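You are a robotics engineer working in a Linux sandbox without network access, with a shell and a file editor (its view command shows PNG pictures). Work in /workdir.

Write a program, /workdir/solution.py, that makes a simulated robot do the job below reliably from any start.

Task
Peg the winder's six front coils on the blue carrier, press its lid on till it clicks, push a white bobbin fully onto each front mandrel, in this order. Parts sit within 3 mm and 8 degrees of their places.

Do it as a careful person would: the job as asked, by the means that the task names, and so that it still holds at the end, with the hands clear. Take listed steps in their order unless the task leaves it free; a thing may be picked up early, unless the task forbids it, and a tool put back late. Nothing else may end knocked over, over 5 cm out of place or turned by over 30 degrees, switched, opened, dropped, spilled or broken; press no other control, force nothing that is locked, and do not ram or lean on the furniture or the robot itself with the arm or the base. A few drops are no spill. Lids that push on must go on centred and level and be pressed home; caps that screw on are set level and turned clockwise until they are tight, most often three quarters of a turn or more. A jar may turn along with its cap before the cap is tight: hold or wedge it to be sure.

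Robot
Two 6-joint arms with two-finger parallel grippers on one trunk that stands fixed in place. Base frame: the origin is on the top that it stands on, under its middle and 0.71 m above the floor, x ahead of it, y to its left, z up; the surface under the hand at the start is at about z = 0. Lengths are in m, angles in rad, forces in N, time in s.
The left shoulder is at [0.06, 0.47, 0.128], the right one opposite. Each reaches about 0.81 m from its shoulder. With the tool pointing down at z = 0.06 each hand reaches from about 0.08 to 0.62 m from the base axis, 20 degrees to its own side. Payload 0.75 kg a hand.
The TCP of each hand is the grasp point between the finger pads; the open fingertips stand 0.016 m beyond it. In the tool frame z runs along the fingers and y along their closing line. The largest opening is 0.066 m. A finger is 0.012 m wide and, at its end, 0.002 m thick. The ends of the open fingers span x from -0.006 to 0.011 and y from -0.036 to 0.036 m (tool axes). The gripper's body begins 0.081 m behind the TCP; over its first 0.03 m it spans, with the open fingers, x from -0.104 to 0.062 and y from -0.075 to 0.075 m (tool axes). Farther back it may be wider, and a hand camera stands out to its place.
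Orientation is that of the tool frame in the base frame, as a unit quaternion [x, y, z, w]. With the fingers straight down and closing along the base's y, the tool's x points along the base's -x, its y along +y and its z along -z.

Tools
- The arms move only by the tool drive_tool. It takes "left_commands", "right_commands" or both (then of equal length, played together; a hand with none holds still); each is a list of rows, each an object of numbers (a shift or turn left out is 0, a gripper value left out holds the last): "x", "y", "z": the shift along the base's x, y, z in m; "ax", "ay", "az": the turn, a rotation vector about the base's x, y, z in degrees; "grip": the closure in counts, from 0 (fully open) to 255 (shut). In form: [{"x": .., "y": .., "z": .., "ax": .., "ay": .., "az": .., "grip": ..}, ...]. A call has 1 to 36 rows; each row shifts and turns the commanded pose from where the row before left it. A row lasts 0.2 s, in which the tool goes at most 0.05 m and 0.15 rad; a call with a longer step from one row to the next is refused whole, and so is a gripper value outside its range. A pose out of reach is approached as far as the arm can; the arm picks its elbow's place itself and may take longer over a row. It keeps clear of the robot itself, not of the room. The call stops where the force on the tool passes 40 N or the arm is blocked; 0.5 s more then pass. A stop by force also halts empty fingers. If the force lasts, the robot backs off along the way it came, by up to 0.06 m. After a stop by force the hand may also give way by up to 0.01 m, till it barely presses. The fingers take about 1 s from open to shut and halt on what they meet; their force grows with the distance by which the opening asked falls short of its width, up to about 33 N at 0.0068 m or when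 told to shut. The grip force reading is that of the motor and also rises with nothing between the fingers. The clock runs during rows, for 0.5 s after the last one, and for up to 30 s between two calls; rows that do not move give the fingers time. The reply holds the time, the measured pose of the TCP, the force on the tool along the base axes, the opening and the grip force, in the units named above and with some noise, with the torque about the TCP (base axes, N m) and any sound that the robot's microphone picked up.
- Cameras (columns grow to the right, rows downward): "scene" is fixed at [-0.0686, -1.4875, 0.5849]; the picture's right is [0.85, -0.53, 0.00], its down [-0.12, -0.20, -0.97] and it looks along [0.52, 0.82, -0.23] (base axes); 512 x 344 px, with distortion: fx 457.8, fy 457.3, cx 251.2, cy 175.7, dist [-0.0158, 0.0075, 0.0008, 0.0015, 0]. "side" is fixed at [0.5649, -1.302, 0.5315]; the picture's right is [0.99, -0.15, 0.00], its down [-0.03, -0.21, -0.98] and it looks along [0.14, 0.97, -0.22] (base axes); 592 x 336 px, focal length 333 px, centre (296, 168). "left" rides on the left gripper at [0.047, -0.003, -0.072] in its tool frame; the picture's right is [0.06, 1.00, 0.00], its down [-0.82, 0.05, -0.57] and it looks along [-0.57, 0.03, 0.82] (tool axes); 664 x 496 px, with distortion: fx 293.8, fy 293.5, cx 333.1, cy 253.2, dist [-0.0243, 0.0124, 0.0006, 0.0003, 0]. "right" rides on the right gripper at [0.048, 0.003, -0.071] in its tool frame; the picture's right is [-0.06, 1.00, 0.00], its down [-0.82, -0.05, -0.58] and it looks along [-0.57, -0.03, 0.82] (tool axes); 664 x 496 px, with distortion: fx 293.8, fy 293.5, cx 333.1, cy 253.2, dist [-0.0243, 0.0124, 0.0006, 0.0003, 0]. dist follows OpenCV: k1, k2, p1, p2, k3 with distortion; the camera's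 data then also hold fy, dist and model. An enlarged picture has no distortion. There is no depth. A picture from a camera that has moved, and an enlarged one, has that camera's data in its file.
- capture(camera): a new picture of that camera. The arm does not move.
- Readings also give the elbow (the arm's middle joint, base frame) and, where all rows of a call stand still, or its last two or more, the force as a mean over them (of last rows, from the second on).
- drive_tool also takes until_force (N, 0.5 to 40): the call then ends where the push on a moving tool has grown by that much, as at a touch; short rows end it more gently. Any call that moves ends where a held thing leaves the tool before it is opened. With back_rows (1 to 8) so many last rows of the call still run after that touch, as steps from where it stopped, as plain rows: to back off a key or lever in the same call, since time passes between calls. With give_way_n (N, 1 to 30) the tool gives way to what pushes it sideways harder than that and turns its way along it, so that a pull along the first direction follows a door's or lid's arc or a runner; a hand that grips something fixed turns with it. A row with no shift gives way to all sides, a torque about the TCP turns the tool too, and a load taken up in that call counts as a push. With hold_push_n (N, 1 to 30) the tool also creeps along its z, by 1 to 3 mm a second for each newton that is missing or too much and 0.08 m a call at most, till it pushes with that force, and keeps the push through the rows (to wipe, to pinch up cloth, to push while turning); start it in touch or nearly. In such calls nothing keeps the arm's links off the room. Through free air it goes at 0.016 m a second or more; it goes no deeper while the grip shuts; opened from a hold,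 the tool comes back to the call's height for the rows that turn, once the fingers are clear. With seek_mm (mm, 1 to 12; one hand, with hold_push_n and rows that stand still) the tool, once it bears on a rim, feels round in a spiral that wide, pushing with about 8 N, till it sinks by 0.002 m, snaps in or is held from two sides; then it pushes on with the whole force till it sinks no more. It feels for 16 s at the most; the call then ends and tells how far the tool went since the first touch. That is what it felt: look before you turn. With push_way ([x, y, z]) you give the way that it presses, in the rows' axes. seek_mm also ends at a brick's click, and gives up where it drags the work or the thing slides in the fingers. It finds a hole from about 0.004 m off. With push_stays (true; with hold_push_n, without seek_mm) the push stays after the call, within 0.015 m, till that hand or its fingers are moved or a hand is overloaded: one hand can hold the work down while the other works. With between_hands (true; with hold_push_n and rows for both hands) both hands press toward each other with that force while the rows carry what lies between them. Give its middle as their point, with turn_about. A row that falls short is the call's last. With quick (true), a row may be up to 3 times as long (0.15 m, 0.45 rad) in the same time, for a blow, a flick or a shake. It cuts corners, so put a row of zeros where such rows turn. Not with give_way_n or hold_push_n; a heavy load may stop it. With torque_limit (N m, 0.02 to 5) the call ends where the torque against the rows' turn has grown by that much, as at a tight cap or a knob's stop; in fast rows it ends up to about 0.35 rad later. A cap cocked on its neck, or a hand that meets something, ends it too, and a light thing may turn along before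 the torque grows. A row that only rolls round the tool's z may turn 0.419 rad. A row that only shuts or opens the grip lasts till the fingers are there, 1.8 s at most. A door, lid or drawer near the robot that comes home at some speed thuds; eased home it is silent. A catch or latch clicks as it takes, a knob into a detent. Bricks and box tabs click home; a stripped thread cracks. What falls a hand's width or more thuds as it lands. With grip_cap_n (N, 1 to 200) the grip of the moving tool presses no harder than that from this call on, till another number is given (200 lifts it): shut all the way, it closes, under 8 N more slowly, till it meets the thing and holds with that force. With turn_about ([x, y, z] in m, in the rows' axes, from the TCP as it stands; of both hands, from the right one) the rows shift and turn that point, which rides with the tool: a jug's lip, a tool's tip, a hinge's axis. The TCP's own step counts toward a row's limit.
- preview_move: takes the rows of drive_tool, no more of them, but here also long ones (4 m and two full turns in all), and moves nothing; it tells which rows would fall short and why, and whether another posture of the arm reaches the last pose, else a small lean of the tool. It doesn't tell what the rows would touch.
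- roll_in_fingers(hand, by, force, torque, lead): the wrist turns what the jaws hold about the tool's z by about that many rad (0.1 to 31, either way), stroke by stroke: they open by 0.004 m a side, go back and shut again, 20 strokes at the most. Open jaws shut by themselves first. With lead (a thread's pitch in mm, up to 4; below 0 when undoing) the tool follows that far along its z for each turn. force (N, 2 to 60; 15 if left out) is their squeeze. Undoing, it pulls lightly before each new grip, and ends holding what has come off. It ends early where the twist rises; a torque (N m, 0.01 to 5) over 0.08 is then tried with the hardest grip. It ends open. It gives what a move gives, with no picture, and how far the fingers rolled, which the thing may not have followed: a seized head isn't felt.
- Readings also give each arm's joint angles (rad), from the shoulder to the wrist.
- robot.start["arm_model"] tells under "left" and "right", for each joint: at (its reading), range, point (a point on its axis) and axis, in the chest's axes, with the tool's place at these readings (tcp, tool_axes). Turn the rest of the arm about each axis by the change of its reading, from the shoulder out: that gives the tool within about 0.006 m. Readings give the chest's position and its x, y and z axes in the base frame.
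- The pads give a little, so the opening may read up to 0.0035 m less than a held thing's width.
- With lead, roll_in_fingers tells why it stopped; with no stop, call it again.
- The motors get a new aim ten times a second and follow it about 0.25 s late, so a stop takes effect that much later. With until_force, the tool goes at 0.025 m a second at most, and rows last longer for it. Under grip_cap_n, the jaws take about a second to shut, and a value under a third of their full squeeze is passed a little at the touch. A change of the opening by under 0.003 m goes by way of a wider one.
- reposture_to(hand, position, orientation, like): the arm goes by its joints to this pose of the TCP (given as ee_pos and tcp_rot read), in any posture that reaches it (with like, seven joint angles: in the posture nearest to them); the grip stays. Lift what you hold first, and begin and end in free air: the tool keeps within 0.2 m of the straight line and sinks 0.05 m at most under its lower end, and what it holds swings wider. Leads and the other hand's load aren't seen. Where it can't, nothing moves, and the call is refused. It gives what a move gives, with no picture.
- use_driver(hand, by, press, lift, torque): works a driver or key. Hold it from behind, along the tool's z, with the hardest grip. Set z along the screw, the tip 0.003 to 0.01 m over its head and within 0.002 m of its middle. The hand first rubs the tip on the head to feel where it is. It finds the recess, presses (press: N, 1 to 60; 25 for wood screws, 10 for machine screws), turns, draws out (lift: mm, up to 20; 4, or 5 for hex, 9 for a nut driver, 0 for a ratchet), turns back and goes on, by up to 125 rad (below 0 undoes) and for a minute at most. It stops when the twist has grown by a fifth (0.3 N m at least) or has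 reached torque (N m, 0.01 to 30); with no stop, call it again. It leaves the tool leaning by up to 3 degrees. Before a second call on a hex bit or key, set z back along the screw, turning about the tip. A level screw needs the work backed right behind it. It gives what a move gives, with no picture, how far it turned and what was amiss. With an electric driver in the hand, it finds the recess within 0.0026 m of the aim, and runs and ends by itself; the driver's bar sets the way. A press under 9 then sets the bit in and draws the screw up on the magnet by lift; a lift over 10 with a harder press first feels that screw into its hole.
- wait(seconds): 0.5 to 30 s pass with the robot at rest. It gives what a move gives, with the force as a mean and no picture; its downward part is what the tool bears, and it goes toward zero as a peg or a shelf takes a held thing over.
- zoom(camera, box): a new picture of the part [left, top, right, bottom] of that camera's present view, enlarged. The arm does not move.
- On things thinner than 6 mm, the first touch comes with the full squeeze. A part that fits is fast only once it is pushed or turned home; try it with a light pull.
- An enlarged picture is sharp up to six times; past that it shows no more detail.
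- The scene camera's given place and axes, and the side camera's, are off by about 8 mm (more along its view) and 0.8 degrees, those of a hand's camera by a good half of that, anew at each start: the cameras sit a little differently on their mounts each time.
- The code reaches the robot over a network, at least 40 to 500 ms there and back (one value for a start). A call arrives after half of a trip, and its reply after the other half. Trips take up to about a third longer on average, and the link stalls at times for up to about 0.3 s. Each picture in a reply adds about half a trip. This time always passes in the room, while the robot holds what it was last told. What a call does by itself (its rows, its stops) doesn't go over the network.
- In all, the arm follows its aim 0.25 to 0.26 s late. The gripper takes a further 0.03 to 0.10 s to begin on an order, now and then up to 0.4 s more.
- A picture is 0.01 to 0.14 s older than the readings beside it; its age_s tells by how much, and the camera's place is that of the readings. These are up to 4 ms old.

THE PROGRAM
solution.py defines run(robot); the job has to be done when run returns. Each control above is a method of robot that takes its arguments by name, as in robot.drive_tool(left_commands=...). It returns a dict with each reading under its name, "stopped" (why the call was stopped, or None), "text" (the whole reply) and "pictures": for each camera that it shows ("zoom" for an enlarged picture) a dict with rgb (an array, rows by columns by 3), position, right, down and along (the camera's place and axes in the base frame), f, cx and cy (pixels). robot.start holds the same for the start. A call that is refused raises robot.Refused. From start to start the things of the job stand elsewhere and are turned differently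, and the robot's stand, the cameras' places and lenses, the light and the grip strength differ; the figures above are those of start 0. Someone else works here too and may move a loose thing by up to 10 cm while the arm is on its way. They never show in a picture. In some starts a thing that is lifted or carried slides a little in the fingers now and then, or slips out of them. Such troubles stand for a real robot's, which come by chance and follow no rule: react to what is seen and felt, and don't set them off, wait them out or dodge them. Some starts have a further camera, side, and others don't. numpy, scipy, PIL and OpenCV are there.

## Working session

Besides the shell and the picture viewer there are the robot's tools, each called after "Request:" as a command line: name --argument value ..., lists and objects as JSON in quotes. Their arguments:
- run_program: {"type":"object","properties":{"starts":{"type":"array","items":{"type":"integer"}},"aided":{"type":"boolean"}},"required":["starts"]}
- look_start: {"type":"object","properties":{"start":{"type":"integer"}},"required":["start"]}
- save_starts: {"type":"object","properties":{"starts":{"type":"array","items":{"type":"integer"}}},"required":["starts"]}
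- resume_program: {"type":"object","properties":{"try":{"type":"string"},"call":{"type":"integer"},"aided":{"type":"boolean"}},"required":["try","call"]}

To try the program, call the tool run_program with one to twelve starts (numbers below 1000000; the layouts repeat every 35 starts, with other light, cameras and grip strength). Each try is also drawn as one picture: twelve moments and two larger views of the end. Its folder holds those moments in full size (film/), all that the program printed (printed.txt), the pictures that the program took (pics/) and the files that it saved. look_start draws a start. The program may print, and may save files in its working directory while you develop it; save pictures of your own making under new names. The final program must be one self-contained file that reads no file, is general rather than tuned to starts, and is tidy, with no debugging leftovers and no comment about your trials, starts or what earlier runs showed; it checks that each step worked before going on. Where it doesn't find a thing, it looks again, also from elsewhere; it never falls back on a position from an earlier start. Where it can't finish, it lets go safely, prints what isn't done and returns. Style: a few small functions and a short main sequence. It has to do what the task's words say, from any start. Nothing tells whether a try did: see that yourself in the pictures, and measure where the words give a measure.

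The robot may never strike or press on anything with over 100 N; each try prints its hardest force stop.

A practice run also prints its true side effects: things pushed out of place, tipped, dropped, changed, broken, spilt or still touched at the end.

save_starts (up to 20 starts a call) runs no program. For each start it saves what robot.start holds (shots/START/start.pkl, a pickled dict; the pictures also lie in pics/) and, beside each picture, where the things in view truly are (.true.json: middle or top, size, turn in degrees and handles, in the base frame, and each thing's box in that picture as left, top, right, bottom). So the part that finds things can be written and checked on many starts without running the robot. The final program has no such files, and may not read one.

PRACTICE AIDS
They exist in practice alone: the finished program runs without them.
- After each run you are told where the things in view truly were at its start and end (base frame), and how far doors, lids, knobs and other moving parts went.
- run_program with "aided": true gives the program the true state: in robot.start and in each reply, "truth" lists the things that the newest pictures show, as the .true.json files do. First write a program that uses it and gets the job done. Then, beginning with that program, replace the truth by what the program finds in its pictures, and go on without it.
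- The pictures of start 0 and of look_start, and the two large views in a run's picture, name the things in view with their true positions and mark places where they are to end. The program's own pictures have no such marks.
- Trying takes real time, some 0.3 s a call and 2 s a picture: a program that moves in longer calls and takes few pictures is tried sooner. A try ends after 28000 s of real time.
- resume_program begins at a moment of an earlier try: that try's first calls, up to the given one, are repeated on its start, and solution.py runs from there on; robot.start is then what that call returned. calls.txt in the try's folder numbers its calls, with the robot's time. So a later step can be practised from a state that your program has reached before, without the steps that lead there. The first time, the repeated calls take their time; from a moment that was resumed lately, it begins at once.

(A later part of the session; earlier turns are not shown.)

Request:
run_program --starts '[0,2]' --aided true

```text
start 0: the program ran to its end; ended at 265 s after 167 calls; force stops 0; side effects: none; picture: runs/015_start0/film.png
truly, at the start (base frame, m): blue coil carrier middle [0.235, 0.048, 0.013], turned -88.0 degrees; wound coil middle [0.398, 0.074, 0.227], turned -90.0 degrees; wound coil middle [0.398, -0.026, 0.227], turned -90.0 degrees; wound coil middle [0.398, -0.126, 0.227], turned -90.0 degrees; wound coil middle [0.398, -0.226, 0.227], turned -90.0 degrees; wound coil middle [0.398, -0.326, 0.227], turned -90.0 degrees; wound coil middle [0.398, -0.426, 0.227], turned -90.0 degrees; clear carrier lid middle [0.233, -0.118, 0.024], turned -101.0 degrees; wound coil middle [0.635, 0.074, 0.297], turned -90.0 degrees; wound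 coil middle [0.635, -0.026, 0.297], turned -90.0 degrees; wound coil middle [0.635, -0.126, 0.297], turned -90.0 degrees; wound coil middle [0.635, -0.226, 0.297], turned -90.0 degrees; wound coil middle [0.635, -0.326, 0.297], turned -90.0 degrees; wound coil middle [0.635, -0.426, 0.297], turned -90.0 degrees; white bobbin middle [0.26, -0.381, 0.019], turned -91.0 degrees; white bobbin middle [0.259, -0.425, 0.019], turned -91.0 degrees
truly, at the end (base frame, m): blue coil carrier middle [0.235, 0.048, 0.013], turned -88.0 degrees; wound coil middle [0.399, 0.074, 0.227], turned -90.0 degrees; wound coil middle [0.399, -0.026, 0.227], turned -90.0 degrees; wound coil middle [0.397, -0.126, 0.227], turned -90.0 degrees; wound coil middle [0.398, -0.226, 0.227], turned -90.0 degrees; wound coil middle [0.399, -0.326, 0.227], turned -90.0 degrees; wound coil middle [0.397, -0.426, 0.227], turned -90.0 degrees; clear carrier lid middle [0.233, -0.118, 0.024], turned -101.0 degrees; wound coil middle [0.635, 0.074, 0.297], turned -90.0 degrees; wound coil middle [0.635, -0.026, 0.297], turned -90.0 degrees; wound coil middle [0.635, -0.126, 0.297], turned -90.0 degrees; wound coil middle [0.635, -0.226, 0.297], turned -90.0 degrees; wound coil middle [0.635, -0.326, 0.297], turned -90.0 degrees; wound coil middle [0.635, -0.426, 0.297], turned -90.0 degrees; white bobbin middle [0.26, -0.381, 0.019], turned -91.0 degrees; white bobbin middle [0.259, -0.425, 0.019], turned -91.0 degrees
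  235.1] F [-6.5 -4.1  4.2] w 23.0 33.0  
136 turret r t 220.7 [ 390.2 -326.6  235.1] F [-9.3 -4.1  5.3] w 23.0 32.5  
137 turret r t 222.1 [ 390.2 -326.6  235.1] F [-5.  -3.6  3.6] w 23.0 33.3  
138 turret r t 223.4 [ 390.3 -326.6  235. ] F [-6.5 -2.6  3.5] w 23.0 32.8  
139 turret r t 224.8 [ 390.4 -326.7  235.1] F [-6.4 -2.8  0.7] w 23.0 32.2  
140 turret r t 226.2 [ 390.4 -326.7  235.1] F [-6.1 -3.1  1.4] w 23.0 33.2  
141 turret r t 227.6 [ 390.4 -326.8  235.1] F [-2.5 -2.3  0.6] w 23.0 33.4  
142 turret r t 228.9 [ 390.4 -326.8  235.1] F [-1.8 -1.7 -0.6] w 23.0 33.3  
143 turret r t 230.3 [ 390.4 -326.8  235.2] F [-1.1 -1.8 -0.3] w 23.0 33.1  
144 turret r t 231.7 [ 390.4 -326.8  235.3] F [-1.3 -0.9 -2.2] w 23.0 33.2  
145 turret r t 233.2 [ 390.4 -326.9  235.4] F [ 0.1 -0.7 -4.5] w 23.0 32.8  
146 turret r t 234.5 [ 390.3 -327.   235.7] F [-0.5 -1.4 -4.6] w 23.0 32.8  
147 turret r t 235.9 [ 390.4 -327.   235.9] F [-1.7  0.  -5. ] w 23.0 32.3  
148 turret r t 237.3 [ 390.3 -327.   236.1] F [-0.4  0.1 -5.3] w 23.0 33.2  
149 turret r t 238.7 [ 390.2 -327.1  236.6] F [ 1.   0.2 -7.1] w 23.0 33.0  
150 turret r t 240.0 [ 390.1 -327.1  236.8] F [-0.4  0.  -6.1] w 23.0 32.7  
151 turret r t 241.4 [ 390.2 -327.1  237. ] F [-0.8 -1.2 -5.8] w 23.0 33.3  
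152 turret r t 242.8 [ 390.1 -327.1  237.1] F [-0.3  1.3 -4.2] w 23.0 32.5  
153 turret r t 244.2 [ 390.  -327.1  237.5] F [-1.2 -1.2 -4.5] w 23.0 32.7  
154 turret r t 245.5 [ 390.  -327.1  237.7] F [-2.3 -2.1 -3.3] w 23.0 33.2  
155 turret r t 246.9 [ 390.  -327.   237.7] F [-3.1 -1.9 -3.7] w 23.0 33.1  
156 turret r t 248.3 [ 390.  -327.   237.7] F [-2.6 -1.6 -2.7] w 23.0 32.8  
157 turret r t 249.7 [ 390.2 -326.8  236.6] F [-7.2 -3.1 -0.9] w 23.0 33.0  
158 turret r t 251.0 [ 390.3 -326.8  236.3] F [-6.9 -3.  -0.5] w 23.0 32.7  
159 turret r t 252.6 [ 390.3 -327.   236. ] F [-1.2 -1.9  0.1] w 23.0 32.8  
160 turret r t 253.9 [ 390.4 -327.   235.8] F [-5.  -3.   1.1] w 23.0 33.5  
161 turret r t 255.3 [ 390.5 -326.9  235.5] F [-4.7 -2.8  2.1] w 23.0 32.4  
162 turret r t 256.7 [ 390.5 -326.8  235.5] F [-4.6 -3.7  1.8] w 23.0 33.0  
163 turret r t 258.1 [ 390.5 -326.8  235.4] F [-9.1 -3.1  4.7] w 23.0 33.3  
164 turret r t 259.4 [ 390.5 -326.8  235.3] F [-8.5 -3.6  5.2] w 23.0 32.9  
165 leave r t 261.5 [ 390.4 -327.   235.5] F [ 0.1 -0.3  1.1] w 39.9 0.0  
166 leave r t 262.9 [ 313.5 -325.   231.3] F [ 0.4  3.  -0.6] w 39.9 0.1  
167 leave r t 265.3 [ 261.8 -298.6  330. ] F [-1.1 -0.5 -2.8] w 39.9 0.1

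start 2: the program ran to its end; ended at 283 s after 172 calls; force stops 0; side effects: none; picture: runs/015_start2/film.png
truly, at the start (base frame, m): blue coil carrier middle [0.241, 0.098, 0.013], turned -96.0 degrees; wound coil middle [0.448, 0.124, 0.227], turned -90.0 degrees; wound coil middle [0.448, 0.024, 0.227], turned -90.0 degrees; wound coil middle [0.448, -0.076, 0.227], turned -90.0 degrees; wound coil middle [0.448, -0.176, 0.227], turned -90.0 degrees; wound coil middle [0.448, -0.276, 0.227], turned -90.0 degrees; wound coil middle [0.448, -0.376, 0.227], turned -90.0 degrees; clear carrier lid middle [0.296, -0.074, 0.024], turned -115.0 degrees; wound coil middle [0.685, 0.124, 0.297], turned -90.0 degrees; wound coil middle [0.685, 0.024, 0.297], turned -90.0 degrees; wound coil middle [0.685, -0.076, 0.297], turned -90.0 degrees; wound coil middle [0.685, -0.176, 0.297], turned -90.0 degrees; wound coil middle [0.685, -0.276, 0.297], turned -90.0 degrees; wound coil middle [0.685, -0.376, 0.297], turned -90.0 degrees; white bobbin middle [0.295, -0.351, 0.019], turned -105.0 degrees; white bobbin middle [0.284, -0.393, 0.019], turned -105.0 degrees
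truly, at the end (base frame, m): blue coil carrier middle [0.241, 0.098, 0.013], turned -96.0 degrees; wound coil middle [0.449, 0.124, 0.227], turned -90.0 degrees; wound coil middle [0.449, 0.024, 0.227], turned -90.0 degrees; wound coil middle [0.447, -0.076, 0.227], turned -90.0 degrees; wound coil middle [0.448, -0.176, 0.227], turned -90.0 degrees; wound coil middle [0.449, -0.276, 0.227], turned -90.0 degrees; wound coil middle [0.447, -0.376, 0.227], turned -90.0 degrees; clear carrier lid middle [0.296, -0.074, 0.024], turned -115.0 degrees; wound coil middle [0.685, 0.124, 0.297], turned -90.0 degrees; wound coil middle [0.685, 0.024, 0.297], turned -90.0 degrees; wound coil middle [0.685, -0.076, 0.297], turned -90.0 degrees; wound coil middle [0.685, -0.176, 0.297], turned -90.0 degrees; wound coil middle [0.685, -0.276, 0.297], turned -90.0 degrees; wound coil middle [0.685, -0.376, 0.297], turned -90.0 degrees; white bobbin middle [0.295, -0.351, 0.019], turned -105.0 degrees; white bobbin middle [0.284, -0.393, 0.019], turned -105.0 degrees
  226.6] F [-4.7 -2.   4.6] w 22.7 32.5  
141 turret r t 236.9 [ 431.9 -269.5  226.5] F [-4.3 -2.5  5.3] w 22.7 32.9  
142 turret r t 238.4 [ 432.  -269.5  226.5] F [-3.1 -1.2  4.8] w 22.7 33.3  
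143 turret r t 239.8 [ 432.1 -269.5  226.5] F [-4.5 -2.5  3. ] w 22.7 32.6  
144 turret r t 241.2 [ 432.1 -269.4  226.6] F [-3.4 -2.6  2.9] w 22.7 33.1  
145 turret r t 242.7 [ 432.2 -269.4  226.7] F [-4.4 -2.4  3.7] w 22.7 32.6  
146 turret r t 244.1 [ 432.3 -269.4  226.7] F [-3.4 -3.   2. ] w 22.7 32.7  
147 turret r t 245.5 [ 432.3 -269.4  226.8] F [-1.6 -1.6  0.6] w 22.7 32.7  
148 turret r t 247.0 [ 432.3 -269.4  226.9] F [-0.9  0.2 -0.5] w 22.7 33.4  
149 turret r t 248.5 [ 432.3 -269.4  227. ] F [-0.6 -0.2 -2.2] w 22.7 32.8  
150 turret r t 249.9 [ 432.3 -269.4  227.1] F [-1.   0.  -2.1] w 22.7 32.8  
151 turret r t 251.3 [ 432.4 -269.3  227.2] F [-1.8  0.1 -2.9] w 22.7 33.5  
152 turret r t 252.8 [ 432.3 -269.3  227.4] F [-0.4  0.3 -3.9] w 22.7 33.4  
153 turret r t 254.2 [ 432.3 -269.3  227.7] F [-1.1  1.  -5.1] w 22.7 32.7  
154 turret r t 255.7 [ 432.2 -269.3  227.9] F [-0.2  0.2 -5.4] w 22.7 33.0  
155 turret r t 257.1 [ 432.2 -269.3  228.1] F [-0.2  0.6 -5.2] w 22.7 32.8  
156 turret r t 258.5 [ 432.2 -269.3  228.3] F [-1.4 -0.3 -5.2] w 22.6 32.7  
157 turret r t 260.0 [ 432.2 -269.3  228.4] F [-2.9 -2.1 -3.9] w 22.6 33.1  
158 turret r t 261.4 [ 432.2 -269.6  228.6] F [-2.1 -1.  -3.5] w 22.6 32.7  
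159 turret r t 262.8 [ 432.2 -269.6  228.8] F [-0.6 -0.5 -3.4] w 22.6 32.5  
160 turret r t 264.3 [ 432.1 -269.6  228.8] F [ 0.1  0.  -2.8] w 22.7 33.2  
161 turret r t 265.7 [ 432.1 -269.6  228.8] F [ 1.1 -0.6 -1.9] w 22.7 33.1  
162 turret r t 267.1 [ 432.1 -269.6  228.8] F [ 0.3  0.8 -1.2] w 22.7 32.8  
163 turret r t 268.6 [ 432.2 -269.6  228.5] F [ 1.  -0.7  0.1] w 22.7 33.0  
164 turret r t 270.0 [ 432.3 -269.6  228.3] F [ 0.1 -0.1  1.5] w 22.7 33.5  
165 turret r t 271.4 [ 432.3 -269.6  228.1] F [-0.4 -0.3  0.8] w 22.7 33.4  
166 turret r t 272.9 [ 432.4 -269.4  227.3] F [-0.1 -1.1  1.6] w 22.7 33.1  
167 turret r t 274.3 [ 432.5 -269.4  226.9] F [-1.6 -1.5  3. ] w 22.7 33.1  
168 turret r t 275.8 [ 432.7 -269.4  226.7] F [-3.1 -1.7  3.6] w 22.6 32.9  
169 turret r t 277.2 [ 432.8 -269.4  226.5] F [-4.  -1.9  3.6] w 22.6 32.9  
170 leave r t 279.2 [ 432.8 -269.5  226.6] F [-0.6 -0.2  0.3] w 39.7 0.0  
171 leave r t 280.7 [ 357.  -269.8  224.1] F [ 1.5  2.  -1.6] w 39.7 0.0  
172 leave r t 283.2 [ 261.4 -298.   334.4] F [-0.4 -1.4 -1.5] w 39.7 0.0
```

```bash
cd /workdir && cut -c1-130 runs/015_start0/printed.txt
```

```text
1 go l t 4.1 [315.7  73.  226.4] F [-1.2  2.8  1.1] w 44.9 0.1  
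fingers 1.0
  look 1 far share 0.89 [ -9.8 -23.1 -10.5   3.   -0.8  -2.7] lean [2.7 0.8 3. ] [379.3  52.8 235.2]
4 go l t 6.5 [350.8  54.6 236.3] F [-0.3  3.7  1.1] w 35.0 0.0  
  look 2 near share 0.77 [ 1.   0.9 -0.8  1.4 -0.5  0.8] lean [1.9 1.3 4.3] [378.4  54.  234.1]
6 settle l t 8.4 [357.6  55.5 237.5] F [-1.4  2.9  0.1] w 35.0 0.0  
7 settle l t 9.8 [358.3  54.4 236.2] F [-0.6  4.   0.1] w 35.0 0.0  
8 settle l t 11.3 [357.4  55.4 236.3] F [-1.5  3.7  0.8] w 35.0 0.0  
9 in l t 13.1 [372.2  54.2 236.6] F [-0.9  3.7  0.1] w 35.0 0.0  
  miss [-0.4 -1.  -1.2 -0.1 -0.1 -0.2]
10 in l t 14.3 [373.3  54.5 236.9] F [-2.6  4.1 -0.4] w 22.9 32.7  
11 k l t 15.8 [373.7  54.5 236.8] F [-8.1  8.3  0. ] w 22.9 33.1  
12 k l t 17.4 [374.5  54.6 236.5] F [-14.6  15.8   1.5] w 22.9 32.9  
13 k l t 19.4 [374.5  54.6 236.5] F [-4.8  5.   0.3] w 22.9 32.9  
14 k l t 20.9 [374.3  54.6 236.3] F [-1.5 -0.7  1.4] w 22.9 32.6  
15 k l t 22.5 [374.1  54.6 236.2] F [-0.2 -3.8  2.1] w 22.9 32.8  
16 k l t 24.1 [373.5  54.8 236.3] F [ 4.  -8.2  1.7] w 22.9 33.1  
17 k l t 25.7 [373.1  55.  236.2] F [  6.2 -13.1   1.5] w 22.9 32.8  
18 k l t 27.2 [372.7  55.1 236. ] F [  8.8 -17.2   0.7] w 22.9 32.7  
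19 k l t 30.4 [372.8  54.7 236.7] F [-3.3  6.3  0. ] w 22.9 33.1  
20 k l t 32.0 [373.3  54.6 236.7] F [-6.   8.9  0.7] w 22.9 33.2  
21 k l t 33.6 [374.1  54.4 236.9] F [-7.4 12.7  0.9] w 22.9 32.7  
22 k l t 35.1 [374.3  54.3 236.9] F [-12.4  18.6   1.6] w 22.9 33.3  
23 k l t 37.5 [374.2  54.5 236.7] F [-5.3  2.4  1.7] w 23.0 33.2  
24 leave l t 38.7 [374.5  51.1 235.8] F [-0.1 -1.9  0.3] w 40.0 0.0  
25 leave l t 40.1 [298.4  58.6 242.8] F [ 1.  -4.4 -1.4] w 40.0 0.0  
26 go l t 41.5 [313.6 -24.4 226.1] F [-1.3  4.6  0.1] w 45.2 0.1  
  look 3 far share 0.94 [ -8.5 -18.6 -11.5  -0.5  -0.3  -0.5] lean [2.4 1.6 3.8] [377.  -45.1 235.1]
28 go l t 43.4 [349.  -44.3 237.9] F [-0.9  5.1 -0.2] w 34.8 0.0  
  look 4 near share 0.81 [ 0.3  0.6 -1.4 -0.4  0.6  0.3] lean [2.1 1.1 3.5] [375.6 -44.6 234.9]
30 settle l t 45.4 [354.8 -44.1 238.3] F [0.2 5.5 0. ] w 34.8 0.0  
31 settle l t 46.8 [355.9 -43.3 236.8] F [-1.9  5.7 -0.9] w 34.8 0.1  
32 in l t 48.4 [370.8 -44.2 236.8] F [-1.9  5.2 -0.4] w 34.8 0.0  
  miss [ 0.3 -0.7  0.2  0.   0.  -0.1]
33 in l t 49.7 [371.3 -43.3 237.1] F [-2.2  5.7 -0.1] w 23.0 32.9  
34 k l t 51.3 [371.5 -43.3 237.1] F [-4.5  7.7  0.6] w 23.0 32.8  
35 k l t 52.9 [372.2 -43.8 237.1] F [-10.2  14.3   0.2] w 23.0 33.0  
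36 k l t 54.5 [372.4 -43.8 237.2] F [-17.7  22.3   0.4] w 23.0 33.6  
37 k l t 56.8 [372.3 -43.8 237.1] F [-4.5  4.6  1.5] w 23.0 32.9  
38 k l t 58.4 [372.1 -43.8 236.8] F [-1.4 -3.7  2.8] w 23.0 32.5  
39 k l t 60.0 [371.7 -43.7 236.6] F [ 2.8 -8.4  3.2] w 23.0 33.1  
40 k l t 61.5 [371.5 -43.3 236.5] F [  4.6 -13.9   2.5] w 23.0 33.0  
41 k l t 63.1 [370.8 -43.3 236.4] F [ 10.3 -20.7   2.6] w 23.0 33.7  
42 k l t 65.9 [371.  -43.5 237.6] F [-3.8  7.7  0.7] w 23.0 33.1  
43 k l t 67.5 [371.5 -43.7 237.7] F [-5.9 12.1 -0.2] w 23.0 32.8  
44 k l t 69.0 [372.4 -43.9 237.3] F [-7.7 16.   0.2] w 23.0 32.5  
45 k l t 70.6 [372.8 -44.  237.5] F [-14.2  25.9   0.2] w 23.0 33.7  
46 k l t 73.0 [372.5 -43.8 236.9] F [-3.5  1.4  3.1] w 22.9 33.4  
47 leave l t 74.2 [372.3 -45.7 233.4] F [ 0.1  1.9 -0.7] w 40.3 0.1  
48 leave l t 75.5 [297.3 -41.1 246.7] F [ 1.  -6.3  0.2] w 40.3 0.0  
49 leave l t 78.8 [261.9 302.7 350.9] F [-0.3  0.7 -1.5] w 40.3 0.0  
50 go r t 82.8 [ 312.1 -127.2  225.9] F [-1.  -3.7  0.2] w 44.9 0.0  
fingers 1.0
  look 5 far share 1.00 [-6.  -2.8  4.6  0.6 -0.6  0.6] lean [-0.6  0.6  0.6] [ 393.3 -128.   232.3]
53 go r t 85.2 [ 365.5 -127.9  234. ] F [-1.1 -3.6  0.8] w 34.7 0.0  
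  look 6 near share 0.75 [ 0.4  0.1 -1.1 -0.2  0.9 -0.1] lean [-0.5 -0.3  0.3] [ 392.1 -128.   232.1]
55 settle r t 87.2 [ 372.6 -128.2  234.6] F [-1.8 -3.9 -0.2] w 34.7 0.1  
56 in r t 88.8 [ 387.1 -126.8  235.2] F [-2.  -3.5 -0.4] w 34.7 0.1  
  miss [-0.5  1.1 -0.   0.  -0.1  0.2]
57 in r t 89.9 [ 387.7 -127.6  234.9] F [-3.5 -5.6  0.8] w 23.1 33.1  
58 k r t 91.5 [ 388.  -127.5  234.9] F [-8.4 -7.8  1.6] w 23.1 32.9  
59 k r t 93.1 [ 388.8 -127.3  235. ] F [-16.6 -14.5   1.4] w 23.1 32.9  
60 k r t 95.0 [ 388.8 -127.5  235. ] F [-4.4 -5.3 -0.4] w 23.1 33.2  
61 k r t 96.6 [ 388.8 -127.4  235. ] F [-6.2 -8.   1. ] w 23.1 32.9  
62 k r t 98.2 [ 388.7 -127.2  235. ] F [-11.  -12.6   1.6] w 23.1 32.9  
63 k r t 99.8 [ 388.7 -127.1  235. ] F [-14.  -17.1   0.8] w 23.1 33.2  
64 k r t 102.2 [ 388.9 -127.3  235. ] F [-4.9 -4.1  2.7] w 23.2 32.8  
65 k r t 103.7 [ 389.  -127.5  235. ] F [-1.3  1.2  0.9] w 23.2 32.8  
66 k r t 105.3 [ 389.  -127.6  235. ] F [0.4 3.6 1.4] w 23.2 33.3  
67 k r t 106.9 [ 388.8 -127.7  234.9] F [3.1 7.2 1.5] w 23.2 32.8  
68 k r t 108.4 [ 388.7 -128.   235.2] F [ 5.8 12.7 -0.2] w 23.2 33.4  
69 k r t 110.0 [ 388.3 -128.1  235.3] F [ 8.6 15.   1. ] w 23.2 33.5  
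70 k r t 111.6 [ 388.  -128.4  235.1] F [10.3 18.   0.2] w 23.2 33.3  
71 k r t 115.2 [ 387.5 -127.5  235. ] F [-3.6 -6.3  0.1] w 23.2 33.2  
72 leave r t 116.8 [ 387.6 -127.5  235. ] F [ 0.1  0.3 -0.1] w 40.2 0.1  
73 leave r t 118.1 [ 314.7 -125.   237.6] F [ 1.5  3.1 -1.2] w 40.2 0.1  
74 go r t 121.1 [ 313.9 -429.5  239.3] F [1.5 0.  1. ] w 45.5 0.0  
  look 7 far share 0.95 [-5.9 -3.5  5.2  0.6 -0.8 -0.2] lean [-0.3  0.5  0.9] [ 393.7 -428.8  232. ]
76 go r t 123.0 [ 366.8 -429.2  233.3] F [-2.4 -0.5 -1.2] w 35.6 0.1  
  look 8 near share 0.79 [-0.8  2.2 -1.2 -0.8  0.3 -0.1] lean [-0.2  0.2  0.1] [ 392.5 -426.8  232.9]
78 settle r t 124.9 [ 372.8 -427.8  236.7] F [-1.9  0.6  0.4] w 35.6 0.0  
79 settle r t 126.6 [ 372.6 -428.2  235.3] F [-1.7 -1.4 -0.5] w 35.6 0.0  
80 settle r t 128.0 [ 372.3 -425.2  235.4] F [-2.5  0.  -1.1] w 35.6 0.1  
81 settle r t 129.6 [ 371.9 -429.3  235. ] F [-2.6 -0.9 -0.7] w 35.6 0.1  
82 settle r t 131.0 [ 371.4 -425.5  237. ] F [-2.6 -0.4  0.3] w 35.6 0.0  
83 settle r t 132.3 [ 372.2 -426.2  235.3] F [-3.6  0.2 -0.4] w 35.6 0.0  
84 in r t 133.9 [ 386.7 -425.5  234.4] F [-3.5 -0.4 -0.5] w 35.6 0.1  
  miss [ 1.   1.3 -0.8 -0.2  0.2  0. ]
85 in r t 135.1 [ 387.2 -426.   234.9] F [-4.  -0.4 -0.5] w 24.8 33.0  
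86 k r t 136.7 [ 388.2 -426.   234.9] F [-24.3  -0.8   0.9] w 24.8 33.5  
87 k r t 138.3 [ 388.2 -426.1  234.9] F [-1.1 -0.9 -0.7] w 24.8 32.8  
88 k r t 139.8 [ 388.  -426.1  235. ] F [-1.4 -2.3 -0.3] w 24.8 32.6  
89 k r t 141.4 [ 387.9 -426.   235.1] F [-1.4 -4.4 -0.2] w 24.8 32.9  
90 k r t 143.0 [ 387.8 -426.   235.1] F [-5.7 -6.9 -1. ] w 24.8 32.4  
91 k r t 144.6 [ 387.9 -425.9  235. ] F [-6.3 -8.   0.7] w 24.8 33.0  
92 k r t 146.1 [ 388.1 -426.4  234.9] F [-5.9 -8.9  0.1] w 24.1 33.0  
93 k r t 147.7 [ 388.1 -426.3  234.9] F [-12.4 -12.2   0. ] w 24.1 33.6  
94 k r t 149.3 [ 388.2 -426.3  234.8] F [-13.6 -13.7  -0.1] w 24.1 33.1  
95 k r t 153.2 [ 388.8 -426.3  235.3] F [-6.2  0.8 -0.4] w 23.1 32.9  
96 k r t 154.8 [ 388.8 -426.3  235.3] F [-9.7  2.  -1. ] w 23.1 32.8  
97 k r t 156.4 [ 388.8 -426.3  235.4] F [-3.3  4.   0.1] w 23.1 32.8  
98 k r t 158.0 [ 388.7 -426.3  235.4] F [-2.4  5.7  0.3] w 23.1 33.3  
99 k r t 159.6 [ 388.7 -426.3  235.5] F [-0.9  7.7 -0.1] w 23.1 32.9  
100 k r t 161.1 [ 388.6 -426.3  235.6] F [-0.3  9.8  0.4] w 23.0 33.0  
101 k r t 162.7 [ 388.6 -426.3  235.7] F [ 2.5 11.6 -0.6] w 23.0 33.7  
102 k r t 164.3 [ 388.6 -426.1  235.8] F [ 4.4 13.8  0.1] w 23.0 33.2  
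103 k r t 165.8 [ 388.8 -426.   235.8] F [ 2.4 15.5 -0.2] w 23.0 32.8  
104 k r t 170.2 [ 387.6 -426.   235.6] F [-4.1 -1.   0. ] w 23.0 33.4  
105 leave r t 171.4 [ 388.2 -427.   237. ] F [-2.6 -1.1  0.2] w 40.4 0.1  
106 leave r t 172.8 [ 314.8 -423.6  237.8] F [1.7 0.4 0.9] w 40.4 0.0  
107 go r t 174.4 [ 313.5 -329.3  230.9] F [ 0.  -1.8  0.3] w 45.2 0.0  
  look 9 far share 0.97 [-6.3 -1.9  5.1  0.5 -0.1  0.4] lean [-0.7  0.3  0.6] [ 393.6 -327.4  233.1]
109 go r t 176.3 [ 365.6 -329.1  233.7] F [-2.3 -1.8 -0.5] w 35.4 0.1  
  look 10 near share 0.76 [ 0.3  0.3 -1.  -0.2  0.5 -0.2] lean [-0.5 -0.2  0.4] [ 392.6 -327.1  232.9]
111 settle r t 178.3 [ 372.1 -327.   235. ] F [-1.9 -1.2 -0.5] w 35.4 0.0  
112 in r t 179.9 [ 387.7 -325.7  235.2] F [-3.  -1.9  0.7] w 35.4 0.1  
  miss [ 0.3  1.4  0.1 -0.2  0.1 -0.2]
113 in r t 181.2 [ 388.9 -327.1  235.4] F [-4.1 -2.9 -0.4] w 23.2 33.0  
114 k r t 182.8 [ 389.5 -326.9  235.2] F [-18.2  -6.2   0. ] w 23.2 32.8  
115 k r t 184.4 [ 389.5 -327.   235.1] F [-3.6 -2.1 -1.7] w 23.2 33.2  
116 k r t 186.0 [ 389.4 -327.   235.2] F [-1.1 -3.7  0.1] w 23.1 32.7  
117 k r t 187.6 [ 389.3 -326.8  235.1] F [-9.  -7.1  1. ] w 23.1 32.9  
118 k r t 189.1 [ 389.3 -326.7  235.1] F [-12.2  -9.6   0.2] w 23.1 32.7  
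119 k r t 190.7 [ 389.3 -326.6  235.1] F [-11.9 -11.4   0.8] w 23.1 33.0  
120 k r t 192.3 [ 389.5 -326.7  235. ] F [-16.7 -13.9   1.6] w 23.1 33.3  
121 k r t 195.5 [ 389.9 -327.1  235.2] F [-11.3  -1.7  -0.6] w 23.1 32.8  
122 k r t 197.0 [ 389.9 -327.2  235.2] F [-7.8  0.9 -0.2] w 23.1 33.2  
123 k r t 198.6 [ 389.8 -327.3  235.3] F [-3.8  2.9 -0.6] w 23.1 33.7  
124 k r t 200.2 [ 389.8 -327.4  235.3] F [-1.   5.4 -0.7] w 23.1 32.5  
125 k r t 201.8 [ 390.  -327.4  235.3] F [ 2.3  7.7 -0.2] w 23.1 33.5  
126 k r t 203.3 [ 389.6 -327.7  236.1] F [ 7.3 11.7 -0.3] w 23.1 32.8  
127 k r t 204.9 [ 389.3 -327.8  236.2] F [ 6.7 12.2  0.1] w 23.1 33.3  
128 k r t 206.5 [ 389.1 -327.8  236.4] F [ 6.7 14.3  0. ] w 23.1 33.2  
129 k r t 208.1 [ 388.7 -327.8  236.6] F [ 8.1 14.8  0.5] w 23.1 32.6  
130 k r t 212.4 [ 388.7 -326.7  235.4] F [-5.5 -5.2  0.8] w 23.0 33.2  
131 turret r t 213.8 [ 389.  -326.7  235.4] F [-5.4 -4.6  1.2] w 23.0 33.5  
132 turret r t 215.2 [ 389.5 -326.8  235.4] F [-6.  -4.3  2. ] w 23.0 33.0  
133 turret r t 216.6 [ 390.  -326.7  235.1] F [-5.3 -3.6  3. ] w 23.0 33.0  
134 turret r t 218.0 [ 390.2 -326.7  235.1] F [-4.4 -1.2  2.8] w 23.0 33.6  
135 turret r t 219.3 [ 390.2 -326.6  235.1] F [-6.5 -4.1  4.2] w 23.0 33.0  
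136 turret r t 220.7 [ 390.2 -326.6  235.1] F [-9.3 -4.1  5.3] w 23.0 32.5  
137 turret r t 222.1 [ 390.2 -326.6  235.1] F [-5.  -3.6  3.6] w 23.0 33.3  
138 turret r t 223.4 [ 390.3 -326.6  235. ] F [-6.5 -2.6  3.5] w 23.0 32.8  
139 turret r t 224.8 [ 390.4 -326.7  235.1] F [-6.4 -2.8  0.7] w 23.0 32.2  
140 turret r t 226.2 [ 390.4 -326.7  235.1] F [-6.1 -3.1  1.4] w 23.0 33.2  
141 turret r t 227.6 [ 390.4 -326.8  235.1] F [-2.5 -2.3  0.6] w 23.0 33.4  
142 turret r t 228.9 [ 390.4 -326.8  235.1] F [-1.8 -1.7 -0.6] w 23.0 33.3  
143 turret r t 230.3 [ 390.4 -326.8  235.2] F [-1.1 -1.8 -0.3] w 23.0 33.1  
144 turret r t 231.7 [ 390.4 -326.8  235.3] F [-1.3 -0.9 -2.2] w 23.0 33.2  
145 turret r t 233.2 [ 390.4 -326.9  235.4] F [ 0.1 -0.7 -4.5] w 23.0 32.8  
146 turret r t 234.5 [ 390.3 -327.   235.7] F [-0.5 -1.4 -4.6] w 23.0 32.8  
147 turret r t 235.9 [ 390.4 -327.   235.9] F [-1.7  0.  -5. ] w 23.0 32.3  
148 turret r t 237.3 [ 390.3 -327.   236.1] F [-0.4  0.1 -5.3] w 23.0 33.2  
149 turret r t 238.7 [ 390.2 -327.1  236.6] F [ 1.   0.2 -7.1] w 23.0 33.0  
150 turret r t 240.0 [ 390.1 -327.1  236.8] F [-0.4  0.  -6.1] w 23.0 32.7  
151 turret r t 241.4 [ 390.2 -327.1  237. ] F [-0.8 -1.2 -5.8] w 23.0 33.3  
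152 turret r t 242.8 [ 390.1 -327.1  237.1] F [-0.3  1.3 -4.2] w 23.0 32.5  
153 turret r t 244.2 [ 390.  -327.1  237.5] F [-1.2 -1.2 -4.5] w 23.0 32.7  
154 turret r t 245.5 [ 390.  -327.1  237.7] F [-2.3 -2.1 -3.3] w 23.0 33.2  
155 turret r t 246.9 [ 390.  -327.   237.7] F [-3.1 -1.9 -3.7] w 23.0 33.1  
156 turret r t 248.3 [ 390.  -327.   237.7] F [-2.6 -1.6 -2.7] w 23.0 32.8  
157 turret r t 249.7 [ 390.2 -326.8  236.6] F [-7.2 -3.1 -0.9] w 23.0 33.0  
158 turret r t 251.0 [ 390.3 -326.8  236.3] F [-6.9 -3.  -0.5] w 23.0 32.7  
159 turret r t 252.6 [ 390.3 -327.   236. ] F [-1.2 -1.9  0.1] w 23.0 32.8  
160 turret r t 253.9 [ 390.4 -327.   235.8] F [-5.  -3.   1.1] w 23.0 33.5  
161 turret r t 255.3 [ 390.5 -326.9  235.5] F [-4.7 -2.8  2.1] w 23.0 32.4  
162 turret r t 256.7 [ 390.5 -326.8  235.5] F [-4.6 -3.7  1.8] w 23.0 33.0  
163 turret r t 258.1 [ 390.5 -326.8  235.4] F [-9.1 -3.1  4.7] w 23.0 33.3  
164 turret r t 259.4 [ 390.5 -326.8  235.3] F [-8.5 -3.6  5.2] w 23.0 32.9  
165 leave r t 261.5 [ 390.4 -327.   235.5] F [ 0.1 -0.3  1.1] w 39.9 0.0  
166 leave r t 262.9 [ 313.5 -325.   231.3] F [ 0.4  3.  -0.6] w 39.9 0.1  
167 leave r t 265.3 [ 261.8 -298.6  330. ] F [-1.1 -0.5 -2.8] w 39.9 0.1  
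```

```bash
cd /workdir; ls; wc -l src/*.py tools/*.py; ls runs
```

```text
old
pics
runs
shots
solution.py
src
start0
tools
  211 src/geo.py
  156 src/hand.py
   55 src/models.py
   41 tools/ba.py
   35 tools/dev.py
   40 tools/exp.py
   51 tools/kin.py
   16 tools/lm.py
   14 tools/mont.py
    6 tools/pick.py
   16 tools/plot.py
   44 tools/rec.py
  685 total
002_start1
004_start0
005_start0
006_start0
007_start6
008_start1
008_start2
008_start3
009_start3
010_start0
011_start0
012_start0
013_start0
013_start1
013_start2
013_start3
014_start105
014_start35
014_start420
014_start70
015_start0
015_start2
```

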